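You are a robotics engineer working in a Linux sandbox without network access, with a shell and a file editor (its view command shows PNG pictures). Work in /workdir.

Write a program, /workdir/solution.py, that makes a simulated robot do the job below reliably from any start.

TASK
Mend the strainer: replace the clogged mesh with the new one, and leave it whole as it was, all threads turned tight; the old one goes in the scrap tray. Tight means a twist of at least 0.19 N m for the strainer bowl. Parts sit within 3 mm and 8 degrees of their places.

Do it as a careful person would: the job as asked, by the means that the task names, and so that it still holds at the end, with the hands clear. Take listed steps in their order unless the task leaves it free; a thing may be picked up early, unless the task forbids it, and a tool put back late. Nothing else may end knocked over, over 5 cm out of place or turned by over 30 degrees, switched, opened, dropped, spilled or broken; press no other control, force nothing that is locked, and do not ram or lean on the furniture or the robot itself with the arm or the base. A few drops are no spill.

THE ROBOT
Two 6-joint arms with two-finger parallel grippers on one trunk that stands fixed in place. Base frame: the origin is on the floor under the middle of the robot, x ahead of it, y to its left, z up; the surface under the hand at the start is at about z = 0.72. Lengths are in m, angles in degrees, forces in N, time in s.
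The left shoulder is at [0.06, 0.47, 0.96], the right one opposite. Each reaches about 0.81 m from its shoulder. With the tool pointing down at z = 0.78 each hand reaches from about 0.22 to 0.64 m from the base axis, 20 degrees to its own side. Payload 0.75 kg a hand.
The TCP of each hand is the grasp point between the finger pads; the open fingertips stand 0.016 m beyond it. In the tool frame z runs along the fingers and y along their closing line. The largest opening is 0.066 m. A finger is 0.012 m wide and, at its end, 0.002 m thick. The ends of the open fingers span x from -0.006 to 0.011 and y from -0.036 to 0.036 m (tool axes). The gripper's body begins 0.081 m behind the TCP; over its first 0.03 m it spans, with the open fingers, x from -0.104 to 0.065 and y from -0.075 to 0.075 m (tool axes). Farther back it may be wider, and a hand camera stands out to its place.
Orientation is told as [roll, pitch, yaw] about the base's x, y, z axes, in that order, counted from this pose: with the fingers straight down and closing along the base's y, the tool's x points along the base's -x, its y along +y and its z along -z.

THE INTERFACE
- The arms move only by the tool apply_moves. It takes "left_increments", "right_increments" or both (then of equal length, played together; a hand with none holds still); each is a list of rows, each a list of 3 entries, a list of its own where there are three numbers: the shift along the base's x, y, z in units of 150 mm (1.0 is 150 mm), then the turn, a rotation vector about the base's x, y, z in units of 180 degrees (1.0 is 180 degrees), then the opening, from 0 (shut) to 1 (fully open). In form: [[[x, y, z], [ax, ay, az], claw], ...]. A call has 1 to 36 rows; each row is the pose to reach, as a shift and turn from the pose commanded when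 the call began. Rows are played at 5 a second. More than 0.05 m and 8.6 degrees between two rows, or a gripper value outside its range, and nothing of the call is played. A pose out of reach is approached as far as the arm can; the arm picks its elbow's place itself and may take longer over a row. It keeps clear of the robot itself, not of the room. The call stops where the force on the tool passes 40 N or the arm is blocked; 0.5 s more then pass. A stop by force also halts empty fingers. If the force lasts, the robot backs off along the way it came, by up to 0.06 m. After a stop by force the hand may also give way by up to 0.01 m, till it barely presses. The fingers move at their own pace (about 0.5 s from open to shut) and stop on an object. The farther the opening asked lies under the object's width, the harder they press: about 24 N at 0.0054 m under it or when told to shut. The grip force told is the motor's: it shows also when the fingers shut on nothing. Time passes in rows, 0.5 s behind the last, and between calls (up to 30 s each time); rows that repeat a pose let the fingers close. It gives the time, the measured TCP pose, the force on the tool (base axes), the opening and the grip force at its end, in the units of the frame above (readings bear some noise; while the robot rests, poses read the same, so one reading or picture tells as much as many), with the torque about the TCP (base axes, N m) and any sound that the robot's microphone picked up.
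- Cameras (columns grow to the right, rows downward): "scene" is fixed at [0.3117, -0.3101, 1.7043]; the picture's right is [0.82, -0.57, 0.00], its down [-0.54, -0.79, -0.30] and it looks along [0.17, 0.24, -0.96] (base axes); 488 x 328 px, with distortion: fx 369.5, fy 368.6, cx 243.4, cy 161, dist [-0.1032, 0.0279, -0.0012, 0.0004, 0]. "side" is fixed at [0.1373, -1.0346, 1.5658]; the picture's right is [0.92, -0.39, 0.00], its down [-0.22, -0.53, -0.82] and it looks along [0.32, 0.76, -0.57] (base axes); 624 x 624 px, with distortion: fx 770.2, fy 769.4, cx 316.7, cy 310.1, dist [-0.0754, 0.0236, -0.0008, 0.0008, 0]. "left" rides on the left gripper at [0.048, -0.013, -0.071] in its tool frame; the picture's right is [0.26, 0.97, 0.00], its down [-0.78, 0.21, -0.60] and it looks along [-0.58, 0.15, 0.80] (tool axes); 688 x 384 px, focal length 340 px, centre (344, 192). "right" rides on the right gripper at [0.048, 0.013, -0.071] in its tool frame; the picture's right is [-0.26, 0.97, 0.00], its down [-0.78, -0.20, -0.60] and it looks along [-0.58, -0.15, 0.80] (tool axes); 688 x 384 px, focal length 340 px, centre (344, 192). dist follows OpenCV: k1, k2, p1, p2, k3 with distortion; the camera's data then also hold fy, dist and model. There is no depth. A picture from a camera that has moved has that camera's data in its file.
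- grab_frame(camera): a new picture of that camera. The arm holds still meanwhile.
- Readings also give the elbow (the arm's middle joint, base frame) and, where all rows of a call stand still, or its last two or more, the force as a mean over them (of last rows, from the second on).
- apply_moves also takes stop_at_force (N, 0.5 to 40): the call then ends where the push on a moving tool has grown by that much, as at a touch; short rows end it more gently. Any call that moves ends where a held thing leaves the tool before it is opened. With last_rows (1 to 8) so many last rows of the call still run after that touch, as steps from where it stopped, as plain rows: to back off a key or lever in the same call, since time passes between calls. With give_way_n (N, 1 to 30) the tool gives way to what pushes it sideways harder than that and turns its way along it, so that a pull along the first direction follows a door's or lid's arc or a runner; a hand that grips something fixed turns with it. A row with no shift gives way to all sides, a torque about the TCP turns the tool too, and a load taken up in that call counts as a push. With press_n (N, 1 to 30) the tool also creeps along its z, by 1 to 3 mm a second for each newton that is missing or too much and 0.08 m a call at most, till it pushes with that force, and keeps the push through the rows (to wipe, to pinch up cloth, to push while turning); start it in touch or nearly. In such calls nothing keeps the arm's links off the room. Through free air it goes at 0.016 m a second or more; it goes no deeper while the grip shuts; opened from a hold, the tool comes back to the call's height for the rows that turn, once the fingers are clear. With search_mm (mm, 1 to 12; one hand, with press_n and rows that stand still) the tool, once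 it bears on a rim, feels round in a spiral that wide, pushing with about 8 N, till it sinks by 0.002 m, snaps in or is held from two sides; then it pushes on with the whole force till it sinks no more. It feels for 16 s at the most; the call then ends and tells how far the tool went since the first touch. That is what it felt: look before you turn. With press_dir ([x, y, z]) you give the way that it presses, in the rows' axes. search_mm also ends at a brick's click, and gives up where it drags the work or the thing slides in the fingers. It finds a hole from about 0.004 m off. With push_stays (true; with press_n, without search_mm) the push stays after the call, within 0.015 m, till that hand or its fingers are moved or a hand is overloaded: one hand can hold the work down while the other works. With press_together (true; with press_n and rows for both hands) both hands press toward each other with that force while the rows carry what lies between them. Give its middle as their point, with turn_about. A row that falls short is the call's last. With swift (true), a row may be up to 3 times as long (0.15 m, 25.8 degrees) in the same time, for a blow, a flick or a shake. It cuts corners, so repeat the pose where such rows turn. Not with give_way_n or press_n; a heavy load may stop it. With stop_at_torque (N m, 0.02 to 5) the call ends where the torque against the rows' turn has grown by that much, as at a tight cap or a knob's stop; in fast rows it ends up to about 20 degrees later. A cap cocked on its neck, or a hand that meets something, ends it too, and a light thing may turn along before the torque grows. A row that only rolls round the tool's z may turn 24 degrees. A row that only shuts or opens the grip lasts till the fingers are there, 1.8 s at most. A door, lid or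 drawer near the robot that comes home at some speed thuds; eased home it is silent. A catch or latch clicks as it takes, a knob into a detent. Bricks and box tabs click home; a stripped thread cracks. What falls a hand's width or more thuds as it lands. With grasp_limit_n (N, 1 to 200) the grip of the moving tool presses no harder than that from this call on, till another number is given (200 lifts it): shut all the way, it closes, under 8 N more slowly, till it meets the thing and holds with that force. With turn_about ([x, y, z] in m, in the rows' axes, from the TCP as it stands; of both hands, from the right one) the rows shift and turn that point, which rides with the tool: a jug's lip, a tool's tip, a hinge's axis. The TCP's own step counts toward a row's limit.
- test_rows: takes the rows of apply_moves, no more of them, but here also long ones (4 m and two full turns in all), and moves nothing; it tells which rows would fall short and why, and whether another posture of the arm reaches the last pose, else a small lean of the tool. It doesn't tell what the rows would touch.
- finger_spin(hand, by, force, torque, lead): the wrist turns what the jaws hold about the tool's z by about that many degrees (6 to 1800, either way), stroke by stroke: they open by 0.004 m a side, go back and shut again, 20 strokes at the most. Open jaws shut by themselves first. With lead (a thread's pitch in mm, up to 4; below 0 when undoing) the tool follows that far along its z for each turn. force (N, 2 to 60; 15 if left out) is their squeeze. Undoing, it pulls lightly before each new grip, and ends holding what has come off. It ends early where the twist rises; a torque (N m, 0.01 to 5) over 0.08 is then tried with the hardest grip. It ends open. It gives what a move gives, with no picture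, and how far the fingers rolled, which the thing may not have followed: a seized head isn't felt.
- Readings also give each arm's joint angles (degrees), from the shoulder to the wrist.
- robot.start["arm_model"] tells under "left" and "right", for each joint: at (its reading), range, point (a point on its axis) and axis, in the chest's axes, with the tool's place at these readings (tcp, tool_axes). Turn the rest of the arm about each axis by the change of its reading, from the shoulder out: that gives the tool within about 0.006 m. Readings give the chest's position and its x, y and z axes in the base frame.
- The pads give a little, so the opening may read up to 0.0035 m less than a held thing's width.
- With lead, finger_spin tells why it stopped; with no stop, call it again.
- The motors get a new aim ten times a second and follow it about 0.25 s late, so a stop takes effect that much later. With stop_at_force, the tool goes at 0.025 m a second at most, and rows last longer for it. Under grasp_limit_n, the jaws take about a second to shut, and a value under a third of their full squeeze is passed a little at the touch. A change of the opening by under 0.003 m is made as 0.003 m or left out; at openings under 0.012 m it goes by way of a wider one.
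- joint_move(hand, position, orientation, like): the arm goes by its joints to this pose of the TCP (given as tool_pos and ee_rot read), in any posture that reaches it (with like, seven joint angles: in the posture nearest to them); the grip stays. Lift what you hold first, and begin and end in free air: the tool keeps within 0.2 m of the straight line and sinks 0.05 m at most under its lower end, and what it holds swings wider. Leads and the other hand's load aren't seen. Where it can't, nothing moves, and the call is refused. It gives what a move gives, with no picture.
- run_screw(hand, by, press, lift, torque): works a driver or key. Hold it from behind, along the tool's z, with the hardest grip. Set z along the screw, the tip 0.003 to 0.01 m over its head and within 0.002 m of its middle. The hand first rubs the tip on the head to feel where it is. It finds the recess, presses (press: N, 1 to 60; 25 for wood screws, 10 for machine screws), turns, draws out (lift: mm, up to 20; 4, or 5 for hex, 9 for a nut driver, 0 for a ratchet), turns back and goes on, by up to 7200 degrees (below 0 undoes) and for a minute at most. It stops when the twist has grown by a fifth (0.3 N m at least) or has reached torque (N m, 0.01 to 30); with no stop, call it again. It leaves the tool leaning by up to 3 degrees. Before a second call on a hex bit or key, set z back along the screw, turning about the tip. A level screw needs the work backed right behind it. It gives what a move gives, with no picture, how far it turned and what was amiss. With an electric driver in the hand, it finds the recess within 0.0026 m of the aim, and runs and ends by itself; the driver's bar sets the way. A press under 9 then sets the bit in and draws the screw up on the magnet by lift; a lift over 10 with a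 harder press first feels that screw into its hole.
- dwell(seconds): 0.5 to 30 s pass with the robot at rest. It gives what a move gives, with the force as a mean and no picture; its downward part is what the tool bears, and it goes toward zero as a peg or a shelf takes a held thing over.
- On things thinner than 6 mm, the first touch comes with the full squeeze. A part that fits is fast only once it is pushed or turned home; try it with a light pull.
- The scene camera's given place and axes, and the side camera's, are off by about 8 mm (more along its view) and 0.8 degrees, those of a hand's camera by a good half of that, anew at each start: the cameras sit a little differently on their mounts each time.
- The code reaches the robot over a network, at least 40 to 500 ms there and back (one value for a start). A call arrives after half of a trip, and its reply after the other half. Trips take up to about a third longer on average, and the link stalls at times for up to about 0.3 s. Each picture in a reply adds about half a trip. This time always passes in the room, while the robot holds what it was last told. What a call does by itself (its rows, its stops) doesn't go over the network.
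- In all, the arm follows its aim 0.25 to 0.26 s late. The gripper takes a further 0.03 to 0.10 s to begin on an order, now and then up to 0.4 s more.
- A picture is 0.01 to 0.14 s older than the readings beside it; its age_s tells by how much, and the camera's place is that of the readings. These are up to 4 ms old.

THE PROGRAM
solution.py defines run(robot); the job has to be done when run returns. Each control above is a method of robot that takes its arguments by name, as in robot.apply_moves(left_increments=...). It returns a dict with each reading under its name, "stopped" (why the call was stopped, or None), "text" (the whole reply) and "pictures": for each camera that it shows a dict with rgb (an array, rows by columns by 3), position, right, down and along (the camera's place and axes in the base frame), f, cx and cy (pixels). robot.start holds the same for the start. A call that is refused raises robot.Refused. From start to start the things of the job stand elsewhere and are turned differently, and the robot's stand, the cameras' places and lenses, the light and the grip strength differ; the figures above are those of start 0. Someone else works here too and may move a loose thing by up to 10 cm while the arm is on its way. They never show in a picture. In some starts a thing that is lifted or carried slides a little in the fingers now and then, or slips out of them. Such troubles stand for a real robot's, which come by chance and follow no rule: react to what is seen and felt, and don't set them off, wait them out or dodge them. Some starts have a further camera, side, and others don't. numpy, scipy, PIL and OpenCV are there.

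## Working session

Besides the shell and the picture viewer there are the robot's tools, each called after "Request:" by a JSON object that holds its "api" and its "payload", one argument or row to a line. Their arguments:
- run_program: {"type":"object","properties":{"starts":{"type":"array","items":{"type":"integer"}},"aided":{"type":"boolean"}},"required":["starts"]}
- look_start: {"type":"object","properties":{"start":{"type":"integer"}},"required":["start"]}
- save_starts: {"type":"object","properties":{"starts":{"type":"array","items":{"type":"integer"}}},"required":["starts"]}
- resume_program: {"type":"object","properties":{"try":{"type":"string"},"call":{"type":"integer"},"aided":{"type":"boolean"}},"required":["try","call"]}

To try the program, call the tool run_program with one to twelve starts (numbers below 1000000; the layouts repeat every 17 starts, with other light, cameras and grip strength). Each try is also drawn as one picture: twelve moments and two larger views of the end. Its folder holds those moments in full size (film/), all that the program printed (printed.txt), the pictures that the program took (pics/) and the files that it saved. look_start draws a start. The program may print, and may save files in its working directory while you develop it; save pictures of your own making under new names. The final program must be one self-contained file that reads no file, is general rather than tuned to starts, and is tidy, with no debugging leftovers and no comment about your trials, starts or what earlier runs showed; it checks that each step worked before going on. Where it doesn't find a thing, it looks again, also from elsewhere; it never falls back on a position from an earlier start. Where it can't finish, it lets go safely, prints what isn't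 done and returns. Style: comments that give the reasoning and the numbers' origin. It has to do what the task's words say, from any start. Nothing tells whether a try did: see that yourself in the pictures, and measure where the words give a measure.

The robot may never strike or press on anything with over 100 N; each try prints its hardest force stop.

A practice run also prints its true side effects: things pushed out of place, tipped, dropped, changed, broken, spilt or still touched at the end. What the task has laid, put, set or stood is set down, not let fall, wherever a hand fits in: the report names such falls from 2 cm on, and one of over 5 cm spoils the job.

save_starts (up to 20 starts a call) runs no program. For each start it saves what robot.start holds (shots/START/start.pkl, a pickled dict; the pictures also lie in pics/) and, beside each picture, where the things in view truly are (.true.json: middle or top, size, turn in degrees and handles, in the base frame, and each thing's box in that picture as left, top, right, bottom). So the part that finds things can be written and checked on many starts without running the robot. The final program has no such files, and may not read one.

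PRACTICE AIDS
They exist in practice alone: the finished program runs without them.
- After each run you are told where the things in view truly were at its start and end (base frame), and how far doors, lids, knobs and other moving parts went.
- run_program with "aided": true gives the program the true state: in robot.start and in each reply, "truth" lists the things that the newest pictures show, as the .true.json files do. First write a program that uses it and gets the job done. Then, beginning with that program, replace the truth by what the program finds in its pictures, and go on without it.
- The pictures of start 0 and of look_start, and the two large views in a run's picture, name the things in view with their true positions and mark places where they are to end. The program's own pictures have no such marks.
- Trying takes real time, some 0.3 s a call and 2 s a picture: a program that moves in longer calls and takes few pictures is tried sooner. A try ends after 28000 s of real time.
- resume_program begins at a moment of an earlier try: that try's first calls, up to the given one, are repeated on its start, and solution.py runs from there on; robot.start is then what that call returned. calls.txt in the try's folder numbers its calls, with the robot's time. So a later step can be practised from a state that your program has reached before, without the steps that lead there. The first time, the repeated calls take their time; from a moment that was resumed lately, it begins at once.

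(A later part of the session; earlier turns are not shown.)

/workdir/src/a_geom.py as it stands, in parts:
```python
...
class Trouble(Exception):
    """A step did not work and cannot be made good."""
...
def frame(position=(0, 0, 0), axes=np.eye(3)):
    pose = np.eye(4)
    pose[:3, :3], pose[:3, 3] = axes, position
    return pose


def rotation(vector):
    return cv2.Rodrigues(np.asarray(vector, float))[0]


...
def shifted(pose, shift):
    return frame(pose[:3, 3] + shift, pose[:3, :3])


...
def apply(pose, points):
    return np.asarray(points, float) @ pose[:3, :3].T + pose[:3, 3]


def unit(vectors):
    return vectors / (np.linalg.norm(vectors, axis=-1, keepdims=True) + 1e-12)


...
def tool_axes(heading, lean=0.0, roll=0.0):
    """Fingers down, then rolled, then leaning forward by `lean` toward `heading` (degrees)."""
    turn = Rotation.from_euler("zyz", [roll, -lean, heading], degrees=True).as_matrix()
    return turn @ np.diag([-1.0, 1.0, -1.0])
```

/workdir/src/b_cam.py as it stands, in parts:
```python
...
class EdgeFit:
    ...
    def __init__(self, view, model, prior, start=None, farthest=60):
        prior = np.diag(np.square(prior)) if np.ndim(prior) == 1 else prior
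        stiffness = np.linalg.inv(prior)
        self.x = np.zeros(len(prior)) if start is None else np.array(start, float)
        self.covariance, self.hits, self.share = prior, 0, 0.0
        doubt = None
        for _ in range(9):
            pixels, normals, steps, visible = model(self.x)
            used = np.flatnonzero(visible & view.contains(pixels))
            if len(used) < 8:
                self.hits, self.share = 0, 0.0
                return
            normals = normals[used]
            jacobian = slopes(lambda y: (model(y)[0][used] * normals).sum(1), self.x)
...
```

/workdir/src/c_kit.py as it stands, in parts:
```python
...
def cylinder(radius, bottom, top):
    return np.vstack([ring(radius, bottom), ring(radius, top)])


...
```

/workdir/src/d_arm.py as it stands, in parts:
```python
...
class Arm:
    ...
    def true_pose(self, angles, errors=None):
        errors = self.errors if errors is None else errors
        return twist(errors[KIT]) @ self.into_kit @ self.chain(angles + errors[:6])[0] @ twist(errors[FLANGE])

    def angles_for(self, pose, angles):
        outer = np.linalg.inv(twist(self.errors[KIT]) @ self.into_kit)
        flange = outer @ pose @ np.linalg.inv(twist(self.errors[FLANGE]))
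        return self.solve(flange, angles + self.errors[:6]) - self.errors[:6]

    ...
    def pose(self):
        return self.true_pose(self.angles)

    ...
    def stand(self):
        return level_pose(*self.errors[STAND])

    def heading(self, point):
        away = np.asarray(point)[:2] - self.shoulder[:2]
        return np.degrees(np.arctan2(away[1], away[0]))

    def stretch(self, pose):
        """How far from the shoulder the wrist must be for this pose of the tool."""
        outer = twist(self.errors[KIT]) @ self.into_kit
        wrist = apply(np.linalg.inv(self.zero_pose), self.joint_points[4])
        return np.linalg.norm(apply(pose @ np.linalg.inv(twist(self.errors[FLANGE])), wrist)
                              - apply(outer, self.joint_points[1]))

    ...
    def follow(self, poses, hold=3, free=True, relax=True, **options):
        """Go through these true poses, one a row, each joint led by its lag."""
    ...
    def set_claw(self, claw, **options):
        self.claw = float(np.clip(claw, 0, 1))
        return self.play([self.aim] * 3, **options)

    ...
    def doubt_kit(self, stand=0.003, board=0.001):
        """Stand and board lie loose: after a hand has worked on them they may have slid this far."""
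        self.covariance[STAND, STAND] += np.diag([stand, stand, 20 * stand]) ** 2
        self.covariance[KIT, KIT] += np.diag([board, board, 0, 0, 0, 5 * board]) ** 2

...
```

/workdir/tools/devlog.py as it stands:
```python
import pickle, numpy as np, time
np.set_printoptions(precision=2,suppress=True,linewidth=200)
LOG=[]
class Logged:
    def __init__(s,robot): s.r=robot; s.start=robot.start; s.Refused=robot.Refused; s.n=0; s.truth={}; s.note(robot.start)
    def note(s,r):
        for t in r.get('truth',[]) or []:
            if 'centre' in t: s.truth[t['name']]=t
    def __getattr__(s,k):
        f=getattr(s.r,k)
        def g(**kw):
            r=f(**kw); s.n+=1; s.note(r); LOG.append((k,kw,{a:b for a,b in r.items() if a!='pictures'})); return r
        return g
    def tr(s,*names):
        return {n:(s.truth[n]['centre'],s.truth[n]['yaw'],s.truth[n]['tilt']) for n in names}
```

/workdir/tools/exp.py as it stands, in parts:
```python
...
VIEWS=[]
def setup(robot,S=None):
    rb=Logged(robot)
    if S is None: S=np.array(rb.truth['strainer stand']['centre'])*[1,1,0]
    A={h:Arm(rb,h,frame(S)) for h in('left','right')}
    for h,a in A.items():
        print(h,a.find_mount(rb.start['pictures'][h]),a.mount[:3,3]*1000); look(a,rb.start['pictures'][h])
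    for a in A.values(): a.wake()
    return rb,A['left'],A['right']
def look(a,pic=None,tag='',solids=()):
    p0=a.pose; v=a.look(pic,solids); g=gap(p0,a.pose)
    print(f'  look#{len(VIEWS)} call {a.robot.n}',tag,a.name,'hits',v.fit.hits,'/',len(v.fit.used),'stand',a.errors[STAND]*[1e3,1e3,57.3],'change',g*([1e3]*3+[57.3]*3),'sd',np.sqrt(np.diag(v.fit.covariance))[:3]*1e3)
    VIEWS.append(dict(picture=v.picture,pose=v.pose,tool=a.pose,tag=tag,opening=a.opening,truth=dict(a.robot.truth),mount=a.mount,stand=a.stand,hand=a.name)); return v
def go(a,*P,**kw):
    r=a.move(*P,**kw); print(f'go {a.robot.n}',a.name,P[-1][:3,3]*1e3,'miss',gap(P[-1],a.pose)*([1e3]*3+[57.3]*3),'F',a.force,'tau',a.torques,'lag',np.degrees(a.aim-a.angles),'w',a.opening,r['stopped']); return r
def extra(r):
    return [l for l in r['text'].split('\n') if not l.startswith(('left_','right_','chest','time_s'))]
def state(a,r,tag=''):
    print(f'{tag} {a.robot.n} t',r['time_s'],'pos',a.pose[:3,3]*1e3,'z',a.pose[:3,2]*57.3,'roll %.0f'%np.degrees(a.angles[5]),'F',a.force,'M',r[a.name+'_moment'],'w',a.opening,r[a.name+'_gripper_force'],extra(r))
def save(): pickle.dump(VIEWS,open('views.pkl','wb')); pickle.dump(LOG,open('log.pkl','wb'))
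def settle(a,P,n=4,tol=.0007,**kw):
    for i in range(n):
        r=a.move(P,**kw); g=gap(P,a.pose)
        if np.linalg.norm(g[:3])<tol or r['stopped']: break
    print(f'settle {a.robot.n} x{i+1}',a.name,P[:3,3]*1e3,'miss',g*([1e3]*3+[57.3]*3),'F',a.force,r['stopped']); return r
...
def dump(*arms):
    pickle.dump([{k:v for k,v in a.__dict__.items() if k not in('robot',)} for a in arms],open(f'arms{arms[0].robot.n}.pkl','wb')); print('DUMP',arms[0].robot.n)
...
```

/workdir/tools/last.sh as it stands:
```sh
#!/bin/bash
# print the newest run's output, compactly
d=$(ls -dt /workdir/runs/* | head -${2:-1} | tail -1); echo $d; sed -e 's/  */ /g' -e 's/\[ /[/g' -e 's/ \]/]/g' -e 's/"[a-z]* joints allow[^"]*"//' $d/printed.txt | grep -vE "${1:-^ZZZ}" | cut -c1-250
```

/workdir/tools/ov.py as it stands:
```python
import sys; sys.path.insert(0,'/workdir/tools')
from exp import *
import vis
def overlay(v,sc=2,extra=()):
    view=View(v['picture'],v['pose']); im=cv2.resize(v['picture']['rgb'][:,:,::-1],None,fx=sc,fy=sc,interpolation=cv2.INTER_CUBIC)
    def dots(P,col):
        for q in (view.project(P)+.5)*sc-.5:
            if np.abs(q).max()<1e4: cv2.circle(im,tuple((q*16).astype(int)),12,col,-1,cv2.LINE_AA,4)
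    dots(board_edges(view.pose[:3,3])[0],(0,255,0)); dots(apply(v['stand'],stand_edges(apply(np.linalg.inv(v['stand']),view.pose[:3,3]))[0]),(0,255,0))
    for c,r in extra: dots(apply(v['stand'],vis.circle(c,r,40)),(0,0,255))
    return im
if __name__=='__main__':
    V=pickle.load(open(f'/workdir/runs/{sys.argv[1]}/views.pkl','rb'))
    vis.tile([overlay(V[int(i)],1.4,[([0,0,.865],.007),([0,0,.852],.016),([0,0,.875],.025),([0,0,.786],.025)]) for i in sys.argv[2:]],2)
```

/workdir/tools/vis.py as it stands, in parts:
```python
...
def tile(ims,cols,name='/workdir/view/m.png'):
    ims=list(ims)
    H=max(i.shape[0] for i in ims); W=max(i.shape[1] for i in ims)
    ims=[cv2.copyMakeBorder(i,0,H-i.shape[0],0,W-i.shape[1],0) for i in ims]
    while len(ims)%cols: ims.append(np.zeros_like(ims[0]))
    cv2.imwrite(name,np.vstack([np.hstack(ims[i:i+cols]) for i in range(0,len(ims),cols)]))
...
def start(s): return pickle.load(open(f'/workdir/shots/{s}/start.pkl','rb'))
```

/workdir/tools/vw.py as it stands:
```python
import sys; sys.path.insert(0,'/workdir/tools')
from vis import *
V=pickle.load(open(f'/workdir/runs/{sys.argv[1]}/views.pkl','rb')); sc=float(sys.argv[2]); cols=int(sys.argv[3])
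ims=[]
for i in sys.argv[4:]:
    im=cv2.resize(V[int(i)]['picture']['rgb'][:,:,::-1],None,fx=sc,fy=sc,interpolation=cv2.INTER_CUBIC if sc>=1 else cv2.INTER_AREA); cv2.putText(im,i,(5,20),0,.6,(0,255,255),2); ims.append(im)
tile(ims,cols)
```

View /workdir/view/m.png

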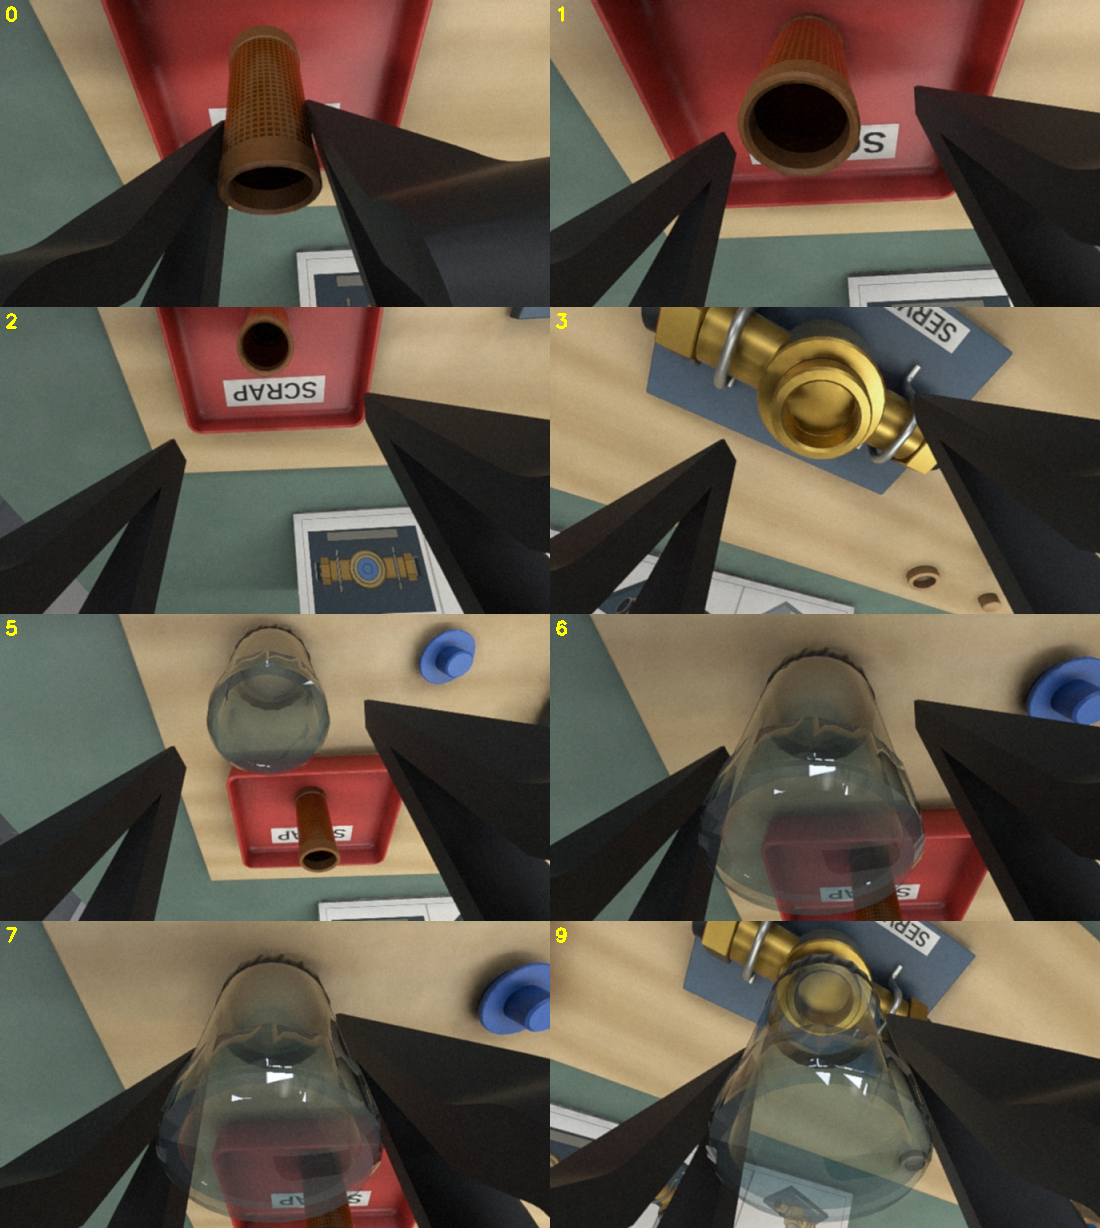

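```bash
cd /workdir; mkdir -p old; cp -r src old/src_ctx2
cat > tools/aided1.py <<'EOF'
# aided pipeline, first version: truth for the parts, own camera for the arms
from exp import *
PAD=np.array([0.003,0,0.008])
class Part:
    def __init__(s,name,radius,height,width,grip,squeeze,carry,seat,rim):
        s.name,s.radius,s.height,s.width,s.grip,s.squeeze,s.carry,s.seat,s.rim=name,radius,height,width,grip,squeeze,carry,seat,rim
BOWL=Part('strainer bowl',.025,.089,.0475,.052,200,.877,.7925,.798)
PLUG=Part('mesh plug',.016,.025,.0137,.022,200,.862,.840,.848)
OLD=Part('clogged mesh',.0145,.066,.0274,.034,15,.83,.782,.798)
NEW=Part('new mesh',.0145,.066,.0274,.034,15,.83,.782,.798)
class Lost(Exception): pass
def grip_in_part(part,lean): return frame(UP*part.grip,tool_axes(0,lean))@frame(-PAD)
def tool_for(a,foot,grip,tw): return frame(foot,rotation(UP*np.radians(a.heading(foot)+tw)))@grip
def with_z(p,z): return np.array([p[0],p[1],z])
def seed(a,pose,tw):
    h=a.heading(pose[:3,3])
    return np.radians([-a.side*h,30,50,0,90,a.side*tw])
def travel(a,pose,tw,**kw):
    q1=a.angles_for(pose,seed(a,pose,tw)); P=[pose]
    if abs(q1[5]-a.angles[5])>1.5:
        P=[frame((a.pose[:3,3]*(1-t)+pose[:3,3]*t),a.true_pose(a.angles*(1-t)+q1*t)[:3,:3]) for t in(1/3,2/3)]+P
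    return go(a,*P,**kw)
class Job:
    def __init__(s,robot):
        s.S=None; s.rb,s.L,s.R=setup(robot); s.S=np.array(s.rb.truth['strainer stand']['centre'])*[1,1,0]; s.out={}
        s.W=min((s.L,s.R),key=lambda a:np.linalg.norm(a.shoulder[:2]))
        s.rest(s.R if s.W is s.L else s.L)
    def rest(s,a):
        p=a.shoulder+[.27,-a.side*.12,.03]
        if a.pose[2,3]<.93: go(a,shifted(a.pose,UP*(min(.93,a.pose[2,3]+.1)-a.pose[2,3])+.03*unit(with_z(a.shoulder-a.pose[:3,3],0))))
        travel(a,frame(p,tool_axes(a.heading(p))),0,pace=.03); s.out[a.name]=False
    def use(s,a):
        o=s.L if a is s.R else s.R
        if s.out.get(o.name): s.rest(o)
        s.out[a.name]=True
    def truth(s,part):
        t=s.rb.truth[part.name]; return np.array(t['centre'])-s.S-UP*part.height/2,t['tilt']
    def see(s,a,part,tag):
        look(a,tag=f'{tag} {part.name}',solids=[apply(a.pose@s.held,cylinder(part.radius,0,part.height))] if s.held is not None else [])
        VIEWS[-1].update(part=part.name,held=s.held,S=s.S)
        f,t=s.truth(part); print('     truth',part.name,f*1e3,t,'stand',(np.array(s.rb.truth['strainer stand']['centre'])-s.S)[:2]*1e3,s.rb.truth['strainer stand']['yaw'])
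        if s.held is not None:
            d=f-(a.pose@s.held)[:3,3]; print('     in hand off',d*1e3)
            if np.linalg.norm(d)>.005 or t>3: print('EVENT slide',part.name,tag,d*1e3,t,a.opening)
            if np.linalg.norm(d)>.03 or t>20: raise Lost
            if np.linalg.norm(d)>.004: s.held=np.linalg.inv(a.pose)@shifted(a.pose@s.held,d)
        return f,t
    held=None
    def plan(s,part,*feet):
        for lean in range(0,54,4):
            for a in (s.W,s.L if s.W is s.R else s.R):
                g=grip_in_part(part,-lean)
                if all(a.stretch(tool_for(a,f,g,160*a.side))<=WRIST_REACH for f in feet): return a,lean
        raise Trouble('reach')
    def move_part(s,part,goal,seat=False):
        f,t=s.truth(part)
        if t>20: raise Trouble(part.name+' lies')
        high=lambda p:with_z(p,max(part.carry if np.hypot(*p[:2])<.1 else 0,p[2]+.05))
        a,lean=s.plan(part,high(f),high(goal)); tw=160*a.side; g=grip_in_part(part,-lean); s.use(a)
        print('=== move',part.name,a.name,'lean',lean)
        over=lambda p:tool_for(a,with_z(p,p[2]+part.height-part.grip+.025),g,tw)
        z=max(.905,over(f)[2,3]); P=over(f); P[2,3]=z
        while a.stretch(P)>WRIST_REACH: P=shifted(P,.005*unit(with_z(a.shoulder-P[:3,3],0)))
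        if a.pose[2,3]<.895: go(a,shifted(a.pose,UP*(.9-a.pose[2,3])+.01*unit(with_z(a.shoulder-a.pose[:3,3],0))))
        travel(a,P,tw)
        for i in range(3):
            f1,t=s.see(a,part,'far' if i==0 else 'over')
            moved=np.linalg.norm(f1-f)>.006
            if moved: print('EVENT moved',part.name,f*1e3,f1*1e3,t)
            f=f1
            if i and not moved: break
            go(a,over(f))
        if t>20: raise Trouble(part.name+' lies')
        P=tool_for(a,f,g,tw); go(a,P,pace=.008); s.see(a,part,'around'); settle(a,P)
        r=a.set_claw(0,grasp_limit_n=part.squeeze); state(a,r,'grip')
        if abs(a.opening-part.width)>.003: print('EVENT badgrip',part.name,a.opening); a.set_claw(1); raise Lost
        s.held=np.linalg.inv(a.pose)@frame(s.truth(part)[0],rotation(UP*np.radians(a.heading(f)+tw)))
        s.held=np.linalg.inv(g)
        s.see(a,part,'gripped')
        def to(p,**kw):
            r=go(a,tool_for(a,p,np.linalg.inv(s.held),tw),**kw)
            if r['stopped'] or a.opening<part.width-.004: print('EVENT stop',part.name,r['stopped'],a.opening,extra(r)); s.see(a,part,'stop'); raise Lost
        to(with_z(f,f[2]+.012),pace=.005); to(high(f),pace=.012); s.see(a,part,'lifted')
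        top=max(high(f)[2],high(goal)[2])
        if high(f)[2]<top: to(with_z(f*.4+goal*.6,top))
        elif high(goal)[2]<top: to(with_z(f*.6+goal*.4,top))
        to(high(goal)); s.see(a,part,'carried')
        if seat:
            for k in range(3):
                goal=with_z(a.stand[:3,3],goal[2])
                to(with_z(goal,part.rim+.005),pace=.006); s.see(a,part,'hover'); goal=with_z(a.stand[:3,3],goal[2])
                settle(a,tool_for(a,with_z(goal,part.rim+.003),np.linalg.inv(s.held),tw))
                to(with_z(goal,part.rim-.004),pace=.002,free=False); s.see(a,part,'entered')
                to(with_z(goal,goal[2]-.002),pace=.003,free=False); s.see(a,part,'down')
                if (a.pose@s.held)[2,3]<goal[2]+.003: break
                print('EVENT blocked',part.name)
        else:
            to(with_z(goal,goal[2]+.008),pace=.01); s.see(a,part,'hover'); to(with_z(goal,goal[2]-.002),pace=.003,free=False)
        r=a.set_claw(1,grasp_limit_n=200); s.held=None; s.see(a,part,'released')
        go(a,over(goal),pace=.008); f,t=s.see(a,part,'after'); print('RESULT',part.name,(f-goal)*1e3,t)
    def carry(s,part,goal,seat=False):
        for i in range(3):
            try: return s.move_part(part,goal,seat)
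            except Lost:
                s.held=None; a=[a for a in(s.L,s.R) if s.out.get(a.name)][0]; a.set_claw(1,grasp_limit_n=200)
                go(a,shifted(a.pose,UP*.04-.03*unit(with_z(a.pose[:3,3]-a.shoulder,0)))); s.see(a,part,'lost'); s.rest(a)
                s.rb.grab_frame(camera='scene'); print('EVENT after loss',part.name,s.truth(part))
    def strokes(s):
        a=s.W
        for lean in(0,8,12,16,20,25):
            g=grip_in_part(BOWL,lean)
            ok=[t for t in range(60,151,10) if a.stretch(tool_for(a,with_z(a.stand[:3,3],.7925),g,t))<=WRIST_REACH]
            if ok: return g,max(ok),lean
    def swing(s,g,t0,t1,z0,z1,step=7.5,**kw):
        a=s.W; n=int(abs(t1-t0)/step)+1
        r=a.follow([tool_for(a,with_z(a.stand[:3,3],z0+(z1-z0)*k/n),g,t0+(t1-t0)*k/n) for k in range(1,n+1)],free=a.claw>0,**kw)
        if a.claw==0: print('  swing',a.robot.n,t1,'foot',(a.pose@np.linalg.inv(g))[:3,3]*1e3,'F',a.force,'Mz %.2f'%(np.array(r[a.name+'_moment'])@a.pose[:3,2]),'lag6 %.2f'%np.degrees(a.aim-a.angles)[5],r['stopped'],[e for e in extra(r) if 'joints allow' not in e])
        return r
    def turn(s,way):
        a=s.W; s.use(a); g,T,lean=s.strokes(); print('=== turn',way,a.name,'lean',lean,'T',T)
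        z=.7865 if way>0 else .7925
        P=tool_for(a,with_z(a.stand[:3,3],z+.06),g,0)
        while a.stretch(P)>WRIST_REACH: P=shifted(P,.005*unit(with_z(a.shoulder-P[:3,3],0)))
        travel(a,P,0); s.see(a,BOWL,'over')
        go(a,tool_for(a,with_z(a.stand[:3,3],z+.045),g,0)); s.see(a,BOWL,'over')
        go(a,tool_for(a,with_z(a.stand[:3,3],z),g,0),pace=.008); t=0; done=0
        while done<(1200 if way>0 else 1800):
            s.swing(g,t,-way*T,z,z); s.see(a,BOWL,'stroke'); settle(a,tool_for(a,with_z(a.stand[:3,3],z),g,-way*T),n=3,tol=.001)
            a.set_claw(0,grasp_limit_n=200); z1=float(np.clip(z+way*.002*2*T/360,.7865,.7925))
            r=s.swing(g,-way*T,way*T,z,z1,**({} if way>0 else dict(stop_at_torque=.22))); z=z1; done+=2*T; t=way*T
            if r['stopped']:
                t=np.degrees(np.arctan2(-a.pose[1,0],-a.pose[0,0]))-a.heading(a.stand[:3,3]); t=(t+180)%360-180
                dump(s.L,s.R)
                for k in range(3):
                    if t-k-1>-165: s.swing(g,t-k,t-k-1,z,z,relax=False)
                s.see(a,BOWL,'tight')
            a.set_claw(1); a.doubt_kit(.001,.0003)
            if r['stopped']: break
        if way>0: s.swing(g,t,0,z,z)
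        s.see(a,BOWL,'turned')
        P=shifted(a.pose,UP*.065)
        while a.stretch(P)>WRIST_REACH: P=shifted(P,.002*unit(with_z(a.shoulder-P[:3,3],0)))
        go(a,P,pace=.01); f,t=s.see(a,BOWL,'after'); print('RESULT turn',f*1e3,t)
    def run(s):
        side=s.W.side
        s.turn(1)
        s.carry(BOWL,np.array([-.055,-.27,BOARD_Z]) if side<0 else np.array([-.055,.33,BOARD_Z]))
        s.carry(PLUG,np.array([-.04,-.14,BOARD_Z]) if side<0 else np.array([.02,-.125,BOARD_Z]))
        s.carry(OLD,np.array([.07,-.25,.736]))
        s.carry(NEW,UP*NEW.seat,True); s.carry(PLUG,UP*PLUG.seat,True); s.carry(BOWL,UP*BOWL.seat,True)
        s.turn(-1); s.rest(s.W); s.rb.grab_frame(camera='scene')
        print('FINAL',[(p.name,s.truth(p)[0]*1e3,s.truth(p)[1]) for p in(BOWL,PLUG,NEW,OLD)])
def run(robot):
    try: Job(robot).run()
    except Trouble as e: print('TROUBLE',e)
    finally: save()
EOF
cat > solution.py <<'EOF'
import sys; sys.path.insert(0,'/workdir/tools')
from aided1 import run
EOF
python3 - <<'EOF'
import sys; sys.path.insert(0,'/workdir/tools')
from aided1 import *
import vis
class Fake: pass
for st in (0,3,10):
    f=Fake(); f.start=vis.start(st); S=vis.truth(st)['strainer stand']*[1,1,0]
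    for h in('left','right'):
        a=Arm(f,h,frame(S))
        for lean,tw in((0,0),(-24,160*a.side),(-40,160*a.side),(8,70)):
            P=tool_for(a,np.array([0,0,.83]),grip_in_part(NEW,lean),tw)
            if a.stretch(P)<.6: print(st,h,lean,tw,np.degrees(seed(a,P,tw)),np.degrees(a.angles_for(P,seed(a,P,tw))),round(a.stretch(P),3))
EOF
```

```text
0 left -40 160 [ 50.32  30.    50.     0.    90.   160.  ] [ 45.97  59.74  37.65  21.35  47.26 145.82] 0.59
0 right -24 -160 [ 40.53  30.    50.     0.    90.   160.  ] [ 37.41  38.96  71.19  12.49  48.26 150.08] 0.525
0 right -40 -160 [ 40.48  30.    50.     0.    90.   160.  ] [ 35.08  33.66  87.58  38.21  26.76 124.67] 0.476
0 right 8 70 [ 40.89  30.    50.     0.    90.   -70.  ] [ 38.36  60.05  27.65   7.58  89.88 -72.27] 0.6
3 left -40 160 [ 59.31  30.    50.     0.    90.   160.  ] [ 54.85  54.08  48.71  23.52  42.29 142.74] 0.574
3 right 0 0 [43.92 30.   50.    0.   90.    0.  ] [43.91 32.97 78.02  0.   69.05 -0.05] 0.506
3 right -24 -160 [ 43.67  30.    50.     0.    90.   160.  ] [ 39.74  20.43 103.58  16.91  35.02 143.68] 0.42
3 right -40 -160 [ 43.62  30.    50.     0.    90.   160.  ] [ 36.62  17.69 115.83  61.3   19.66  98.56] 0.371
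3 right 8 70 [ 44.12  30.    50.     0.    90.   -70.  ] [ 41.03  30.98  81.83   8.39  65.07 -76.33] 0.494
10 left 0 0 [44.81 30.   50.    0.   90.    0.  ] [44.81 51.61 43.71  0.   84.72 -0.04] 0.582
10 left -24 160 [ 44.6  30.   50.    0.   90.  160. ] [ 41.29  33.22  81.55  13.59  43.78 148.38] 0.495
10 left -40 160 [ 44.55  30.    50.     0.    90.   160.  ] [ 38.78  28.89  96.22  43.89  24.02 118.16] 0.447
10 left 8 70 [44.63 30.   50.    0.   90.   70.  ] [47.29 48.05 50.76 -7.73 78.86 73.78] 0.57
10 right -24 -160 [ 53.1  30.   50.    0.   90.  160. ] [ 50.38  61.68  27.82   9.81  68.46 155.24] 0.599
10 right -40 -160 [ 53.06  30.    50.     0.    90.   160.  ] [ 48.41  48.15  60.24  26.51  37.31 138.79] 0.551
```

Request:
{"api": "run_program", "payload": {
  "starts": [3],
  "aided": true
}}

```text
start 3: the program crashed; ended at 310 s after 136 calls; force stops 0; side effects: none; picture: runs/021_start3/film.png
truly, at the start (base frame, m): new mesh middle [0.495, 0.131, 0.765], turned -26.0 degrees; mesh plug middle [0.413, -0.13, 0.852], turned -90.0 degrees; strainer bowl middle [0.413, -0.13, 0.831], turned -90.0 degrees; clogged mesh middle [0.413, -0.13, 0.815], turned -90.0 degrees; scrap tray top [0.483, -0.38, 0.736], turned -90.0 degrees; strainer stand middle [0.413, -0.13, 0.765], turned -90.0 degrees; scrap tray middle [0.483, -0.38, 0.744], turned -90.0 degrees; strainer kit board middle [0.453, -0.13, 0.732], turned -90.0 degrees
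truly, at the end (base frame, m): new mesh middle [0.495, 0.131, 0.765], turned -26.0 degrees; mesh plug middle [0.373, -0.27, 0.744], turned -101.0 degrees; strainer bowl middle [0.354, -0.399, 0.776], turned -2.0 degrees; clogged mesh middle [0.482, -0.38, 0.769], turned -127.0 degrees; scrap tray top [0.483, -0.38, 0.736], turned -90.0 degrees; blue thermometer middle [0.548, 0.374, 0.743], turned -90.0 degrees; air vent middle [0.61, 0.374, 0.762], turned -90.0 degrees; strainer kit board middle [0.453, -0.13, 0.732], turned -90.0 degrees; strainer stand middle [0.413, -0.13, 0.765], turned -90.0 degrees; square parts block middle [0.579, 0.41, 0.733], turned -90.0 degrees; scrap tray middle [0.483, -0.38, 0.744], turned -90.0 degrees; red thermometer middle [0.548, 0.446, 0.743], turned -90.0 degrees; air vent middle [0.61, 0.446, 0.762], turned -90.0 degrees; blue valve cap middle [0.533, 0.515, 0.735], turned -90.0 degrees; blue valve cap middle [0.598, 0.515, 0.735], turned -90.0 degrees; leaflet middle [0.765, -0.152, 0.853], turned -88.0 degrees
06  0.27  0.01] F [-3.3  1.8 -0.2] tau [-0.16  0.34 -0.55] lag [ 0.05 -1.1  -0.25  0.02 -0.35 -0.09] w 0.0661 None
  look#37 call 132 far new mesh left hits 169 / 173 stand [-0.2  -2.17  0.  ] change [ 2.8  -0.69  1.    0.07  0.37  0.18] sd [1.64 1.01 0.56]
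     truth new mesh [ 82. 261. 732.] 0 stand [0. 0.] -90.0
go 133 left [ 78.4  266.75 828.19] miss [-1.2   0.13 -0.38  0.13 -0.07 -0.28] F [-0.1 -0.6 -0.8] tau [-0.24 -0.36 -0.14] lag [-0.02 -1.16 -0.42 -0.02 -0.03  0.29] w 0.0661 None
  look#38 call 134 over new mesh left hits 35 / 45 stand [-0.21 -2.23 -0.01] change [-0.44  0.89  0.27 -0.04 -0.12  0.19] sd [1.32 0.95 0.55]
     truth new mesh [ 82. 261. 732.] 0 stand [0. 0.] -90.0
go 135 left [ 78.4  266.75 771.19] miss [-0.17 -0.15 -0.93  0.15 -0.05 -0.05] F [ 0.9  0.1 -0.4] tau [ 0.26 -0.16  0.07] lag [-0.02 -1.29 -0.28  0.28  0.03 -0.14] w 0.0661 None
Traceback (most recent call last):
  File "/workdir/tools/aided1.py", line 154, in run
    try: Job(robot).run()
         ~~~~~~~~~~~~~~^^
  File "/workdir/tools/aided1.py", line 150, in run
    s.carry(NEW,UP*NEW.seat,True); s.carry(PLUG,UP*PLUG.seat,True); s.carry(BOWL,UP*BOWL.seat,True)
    ~~~~~~~^^^^^^^^^^^^^^^^^^^^^^
  File "/workdir/tools/aided1.py", line 103, in carry
    try: return s.move_part(part,goal,seat)
                ~~~~~~~~~~~^^^^^^^^^^^^^^^^
  File "/workdir/tools/aided1.py", line 74, in move_part
    P=tool_for(a,f,g,tw); go(a,P,pace=.008); s.see(a,part,'around'); settle(a,P)
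                                             ~~~~~^^^^^^^^^^^^^^^^^
  File "/workdir/tools/aided1.py", line 39, in see
    look(a,tag=f'{tag} {part.name}',solids=[apply(a.pose@s.held,cylinder(part.radius,0,part.height))] if s.held is not None else [])
    ~~~~^^^^^^^^^^^^^^^^^^^^^^^^^^^^^^^^^^^^^^^^^^^^^^^^^^^^^^^^^^^^^^^^^^^^^^^^^^^^^^^^^^^^^^^^^^^^^^^^^^^^^^^^^^^^^^^^^^^^^^^^^^^^
  File "/workdir/tools/exp.py", line 16, in look
    print(f'  look#{len(VIEWS)} call {a.robot.n}',tag,a.name,'hits',v.fit.hits,'/',len(v.fit.used),'stand',a.errors[STAND]*[1e3,1e3,57.3],'change',g*([1e3]*3+[57.3]*3),'sd',np.sqrt(np.diag(v.fit.covariance))[:3]*1e3)
                                                                                       ^^^^^^^^^^
AttributeError: 'EdgeFit' object has no attribute 'used'
```

```bash
cd /workdir; python3 - <<'EOF'
import re
s=open('src/b_cam.py').read()
s=s.replace("self.covariance, self.hits, self.share = prior, 0, 0.0\n","self.covariance, self.hits, self.share, self.used = prior, 0, 0.0, []\n")
open('src/b_cam.py','w').write(s)
EOF
tools/last.sh '^go|look#|in hand|truth' | cut -c1-200; python3 tools/vw.py 021_start3 0.62 3 10 12 13 14 16 18 19 21 22 23 26 28 30 31 33 35 37 38
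```

```text
/workdir/runs/021_start3
left True [48.65 -14.41 -77.36]
right True [48.81 14.17 -65.7]
=== turn 1 right lean 0 T 150
settle 13 x3 right [-0.81 -2.38 846.5] miss [0.62 0.41 0.75 0.09 -0.18 0.09] F [5.1 3.9 -0.4] None
 swing 16 150 foot [0.82 0.04 788.66] F [-1.8 -0.1 -2.9] Mz 0.01 lag6 -0.35 None []
settle 23 x3 right [-0.84 -2.33 848.17] miss [0.14 -0.75 -0.32 -0.11 -0.09 0.02] F [0.4 0.2 0.] None
 swing 26 150 foot [-0.32 -0.29 789.17] F [1.2 2. 0.2] Mz -0.00 lag6 -0.23 None []
settle 32 x2 right [-0.8 -2.44 849.83] miss [-0.13 0.05 0.49 0.04 0.07 -0.] F [-0.8 -0.9 -0.2] None
 swing 35 150 foot [0.34 -0.16 791.92] F [-1.1 -1.1 -2.5] Mz -0.00 lag6 -0.12 None []
settle 41 x2 right [-0.79 -2.38 851.5] miss [-0.42 -0.32 0.12 -0.09 0.19 0.06] F [0.5 1.3 -0.9] None
 swing 44 150 foot [0.32 -0.04 792.76] F [2.3 2.3 0.7] Mz 0.01 lag6 -0.05 None []
RESULT turn [1. 0. 792.5] 0
=== move strainer bowl right lean 0
settle 60 x4 right [-0.32 -2.69 852.5] miss [0.46 -0.08 -0.74 -0.03 -0.17 -0.1] F [2.3 1.7 -0.5] None
grip 61 t 165.8 pos [-0.56 -2.64 851.99] z [-0.14 0.02 -57.3] roll 162 F [1.23 1.45 -0.2] M [-0.21, 0.17, 0.0] w 0.049 30.3 []
RESULT strainer bowl [-4. 1. -0.5] 0
=== move mesh plug right lean 0
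settle 86 x4 right [-1.32 -2.69 869.5] miss [-0.43 0.57 -0.58 0.05 0.05 0.01] F [1.6 1.7 0.1] None
grip 87 t 212.5 pos [-1.57 -2.53 869.1] z [-0. -0.09 -57.3] roll 162 F [0.39 0.17 -0.09] M [-0.11, 0.15, -0.02] w 0.0137 30.1 []
RESULT mesh plug [0. 0. -0.5] 0
=== move clogged mesh right lean 0
settle 112 x4 right [-1.32 -2.69 824.] miss [-0.51 -0.46 0.08 -0.21 0.12 -0.14] F [-0.6 -0.4 -0.8] None
grip 113 t 258.7 pos [-0.89 -1.89 824.31] z [0.16 0.1 -57.3] roll 162 F [0.72 0.67 -0.21] M [-0.12, 0.17, -0.07] w 0.0281 14.6 []
RESULT clogged mesh [-1. 0. 0.] 0
=== move new mesh left lean 32
Traceback (most recent call last):
 File "/workdir/tools/aided1.py", line 154, in run
 try: Job(robot).run()
 ~~~~~~~~~~~~~~^^
 File "/workdir/tools/aided1.py", line 150, in run
 s.carry(NEW,UP*NEW.seat,True); s.carry(PLUG,UP*PLUG.seat,True); s.carry(BOWL,UP*BOWL.seat,True)
 ~~~~~~~^^^^^^^^^^^^^^^^^^^^^^
 File "/workdir/tools/aided1.py", line 103, in carry
 try: return s.move_part(part,goal,seat)
 ~~~~~~~~~~~^^^^^^^^^^^^^^^^
 File "/workdir/tools/aided1.py", line 74, in move_part
 P=tool_for(a,f,g,tw); go(a,P,pace=.008); s.see(a,part,'around'); settle(a,P)
 ~~~~~^^^^^^^^^^^^^^^^^
 File "/workdir/tools/aided1.py", line 39, in see
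 look(a,tag=f'{tag} {part.name}',solids=[apply(a.pose@s.held,cylinder(part.radius,0,part.height))] if s.held is not None else [])
 ~~~~^^^^^^^^^^^^^^^^^^^^^^^^^^^^^^^^^^^^^^^^^^^^^^^^^^^^^^^^^^^^^^^^^^^^^^^^^^^^^^^^^^^^^^^^^^^^^^^^^^^^^^^^^^^^^^^^^^^^^^^^^^^^
 File "/workdir/tools/exp.py", line 16, in look
AttributeError: 'EdgeFit' object has no attribute 'used'
```

View /workdir/view/m.png

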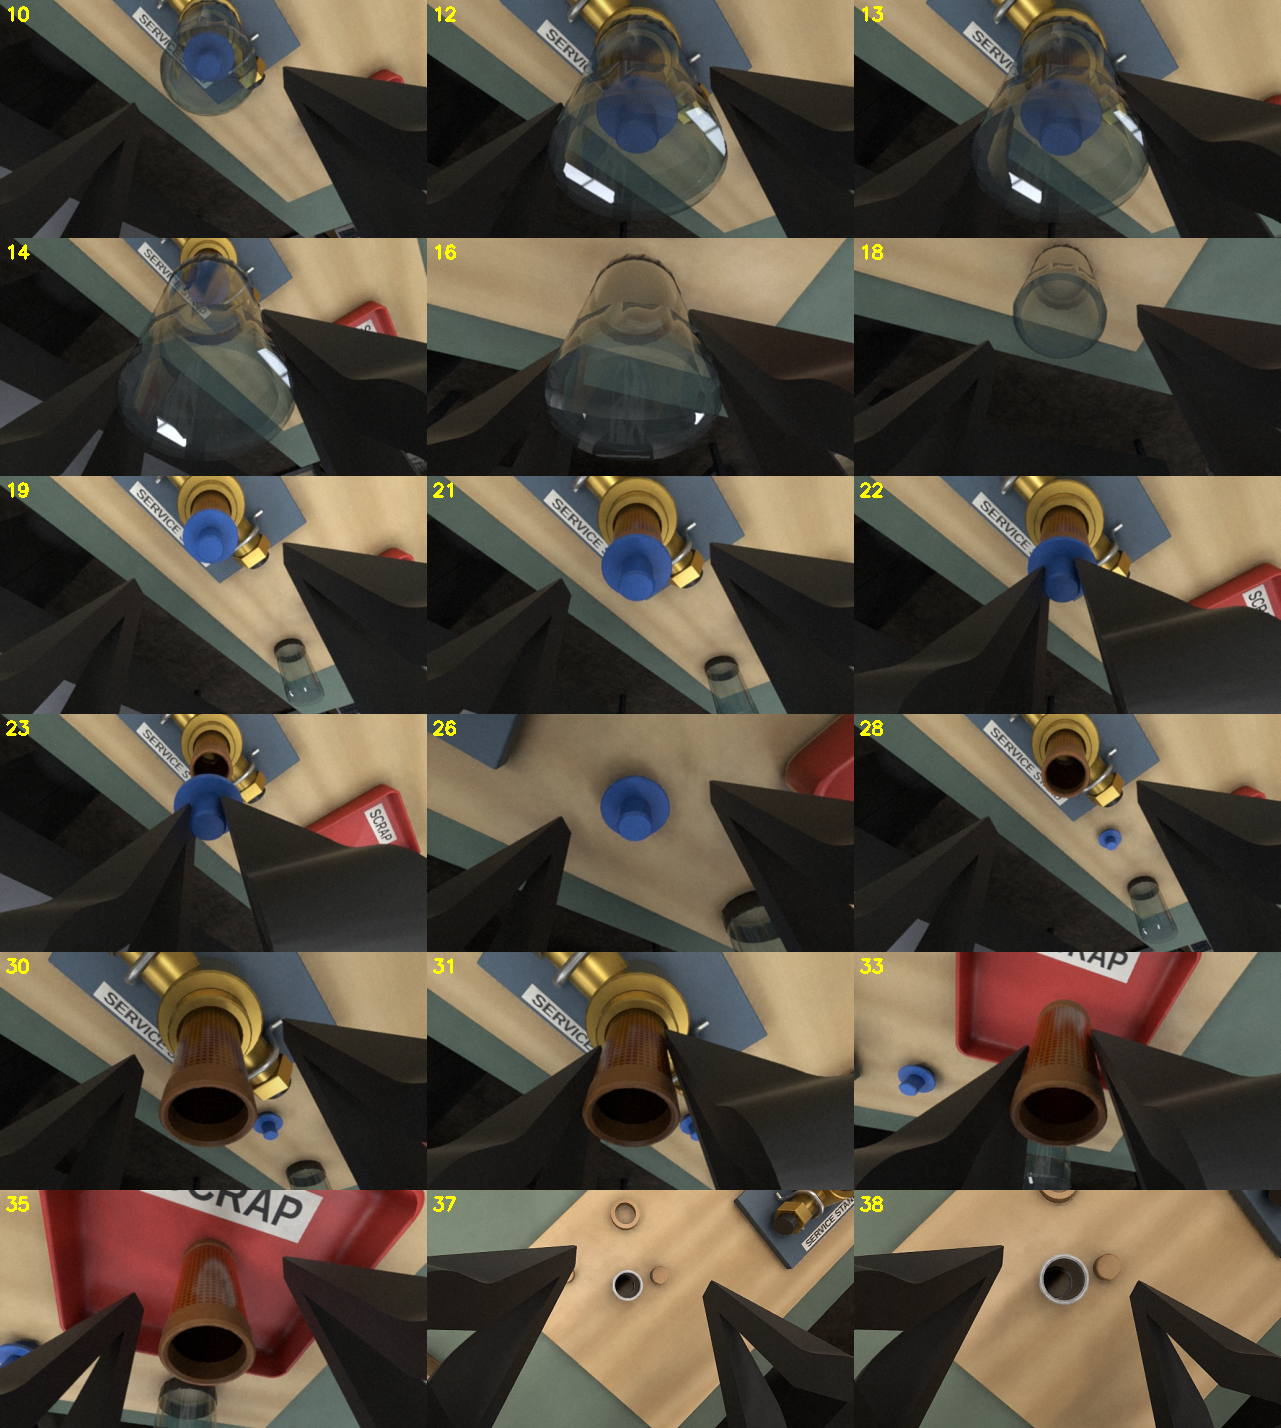

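```bash
cd /workdir; tools/last.sh '^go|in hand|truth|swing|settle|grip ' | cut -c1-170 | head -24; python3 - <<'EOF'
import sys; sys.path.insert(0,'/workdir/tools')
from ov import *
V=pickle.load(open('/workdir/runs/021_start3/views.pkl','rb'))
vis.tile([overlay(V[i],1.0,[([0,0,.865],.007),([0,0,.852],.016),([0,0,.798],.021),([0,0,.786],.028)]) for i in (1,2,3,19,28,30)],2)
EOF
```

```text
/workdir/runs/021_start3
left True [48.65 -14.41 -77.36]
 look#0 call 0 left hits 93 / 104 stand [-0.3 -0.09 0.22] change [-0.56 4.36 0.18 -0.39 2.16 0.62] sd [2.53 2.5 1.39]
right True [48.81 14.17 -65.7]
 look#1 call 0 right hits 123 / 128 stand [0.22 0.7 0.11] change [-1.23 1.14 1.13 3.09 -0. 0.46] sd [3.42 3.34 2.38]
=== turn 1 right lean 0 T 150
 look#2 call 5 over strainer bowl right hits 126 / 144 stand [0.41 0.36 0.09] change [3.01 -0.16 -0.49 0. 0. -0.04] sd [1.42 1.51 0.5]
 look#3 call 7 over strainer bowl right hits 123 / 152 stand [0.32 0.15 0.16] change [0.23 -0.24 -0.32 -0.02 -0.04 0.05] sd [1.27 1.43 0.37]
 look#4 call 10 stroke strainer bowl right hits 120 / 178 stand [0.02 0.51 0.16] change [2.34 -0.02 -0.05 -0.51 0.69 -0.06] sd [1.39 1.11 0.47]
 look#5 call 20 stroke strainer bowl right hits 123 / 174 stand [-0.02 0.56 0.26] change [-0.1 -0.12 0.22 -0.01 0.03 0.03] sd [1.34 1.23 0.4]
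 look#6 call 30 stroke strainer bowl right hits 125 / 178 stand [0.02 0.45 0.27] change [0.08 0.07 -0.16 -0.01 -0.01 -0.06] sd [1.25 1.32 0.36]
 look#7 call 39 stroke strainer bowl right hits 127 / 181 stand [0.04 0.51 0.23] change [0.17 -0.04 -0.09 0.02 -0.03 0.05] sd [1.17 1.4 0.34]
 look#8 call 47 turned strainer bowl right hits 112 / 138 stand [0.11 -0.15 0.16] change [0.45 -0.83 0.42 -0.08 0.12 -0.13] sd [1.13 1.26 0.27]
 look#9 call 49 after strainer bowl right hits 135 / 152 stand [0.05 -0.6 0.15] change [-0.46 -0.2 -0.23 0.05 -0.02 0.08] sd [1.23 1.21 0.4]
RESULT turn [1. 0. 792.5] 0
=== move strainer bowl right lean 0
 look#10 call 52 far strainer bowl right hits 187 / 201 stand [-0.09 -0.61 0.15] change [0.09 -0.62 -0.45 -0.09 -0.09 -0.03] sd [1.16 1.08 0.47]
 look#11 call 54 over strainer bowl right hits 187 / 202 stand [-0.13 -0.66 0.15] change [-0.2 0. -0.13 0.02 -0.02 0.] sd [1.09 1.08 0.41]
 look#12 call 56 around strainer bowl right hits 133 / 170 stand [-0.15 -0.64 0.14] change [-1.04 0.27 0.44 0.02 0.03 -0.] sd [0.86 1. 0.39]
 look#13 call 62 gripped strainer bowl right hits 93 / 95 stand [-0.15 -0.63 0.13] change [0.01 -0.14 -0.16 0.01 -0.01 0.01] sd [0.83 0.97 0.37]
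 look#14 call 65 lifted strainer bowl right hits 78 / 81 stand [-0.17 -0.68 0.15] change [0.74 0.13 -0.06 -0.04 -0.13 -0.12] sd [1.17 1.15 0.49]
 look#15 call 68 carried strainer bowl right hits 24 / 24 stand [-0.17 -0.68 0.15] change [0. 0. 0. 0. 0. 0.] sd [1.1 1.12 1.03]
 look#16 call 70 hover strainer bowl right hits 18 / 18 stand [-0.17 -0.68 0.15] change [0. 0. 0. 0. 0. 0.] sd [1.22 1.31 1.13]
 look#17 call 73 released strainer bowl right hits 30 / 33 stand [-0.18 -0.57 0.15] change [-3.29 0.63 1.14 0.01 0.04 0.04] sd [1.29 1.43 1.27]
```

View /workdir/view/m.png

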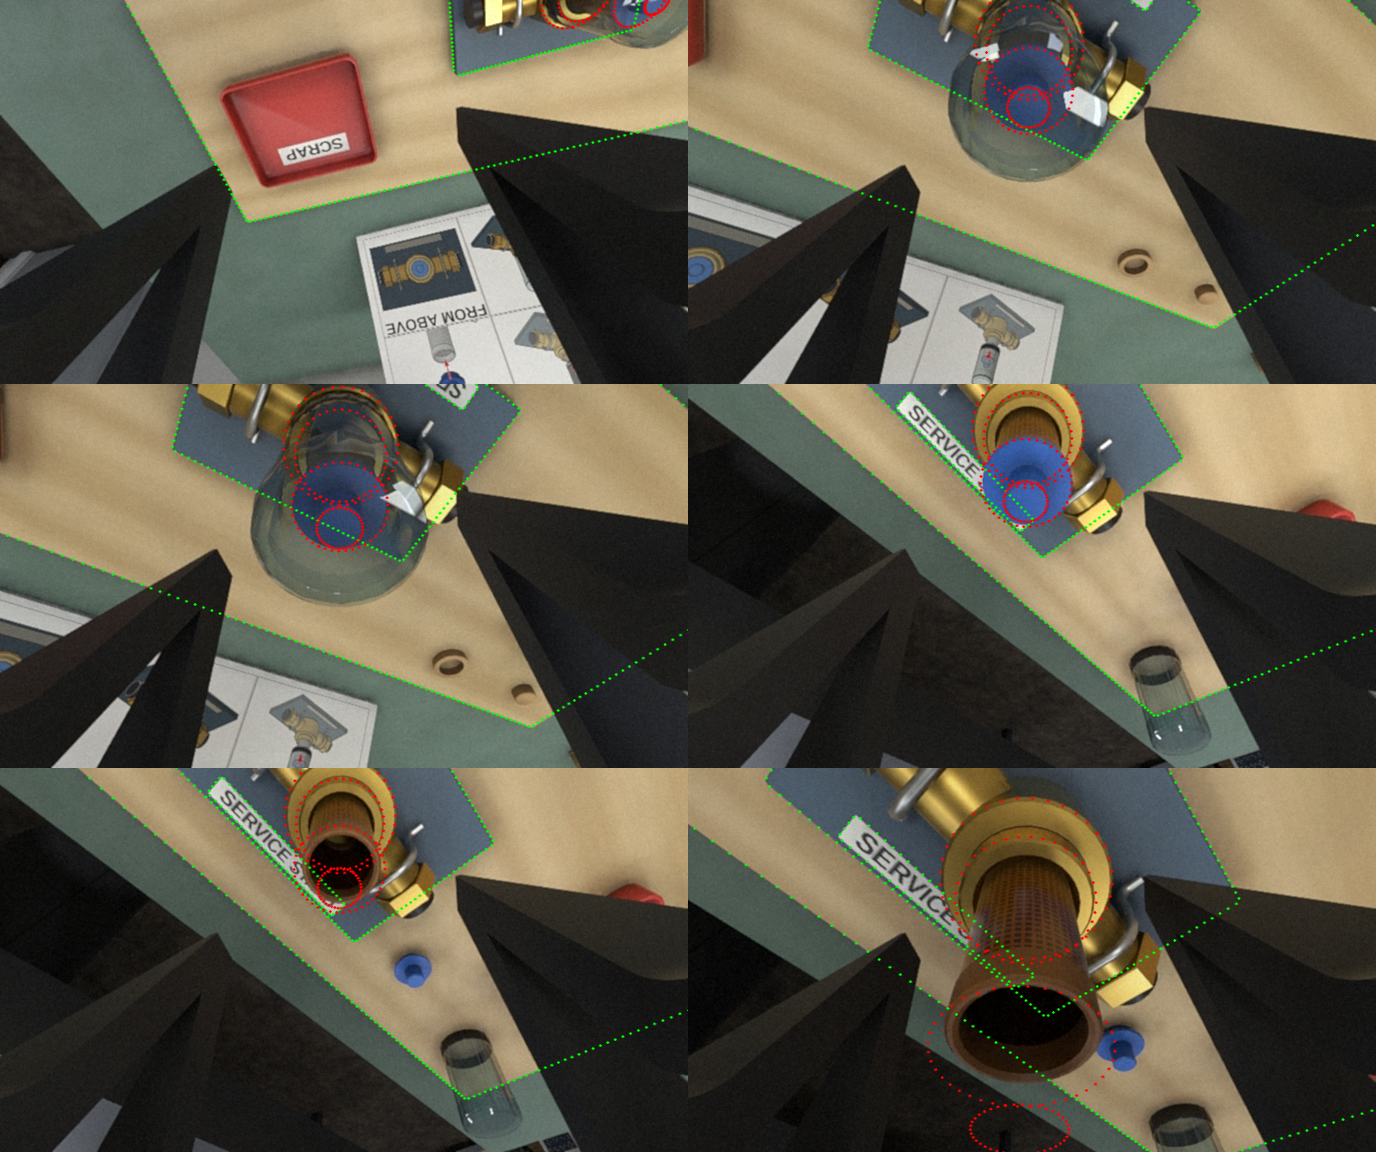

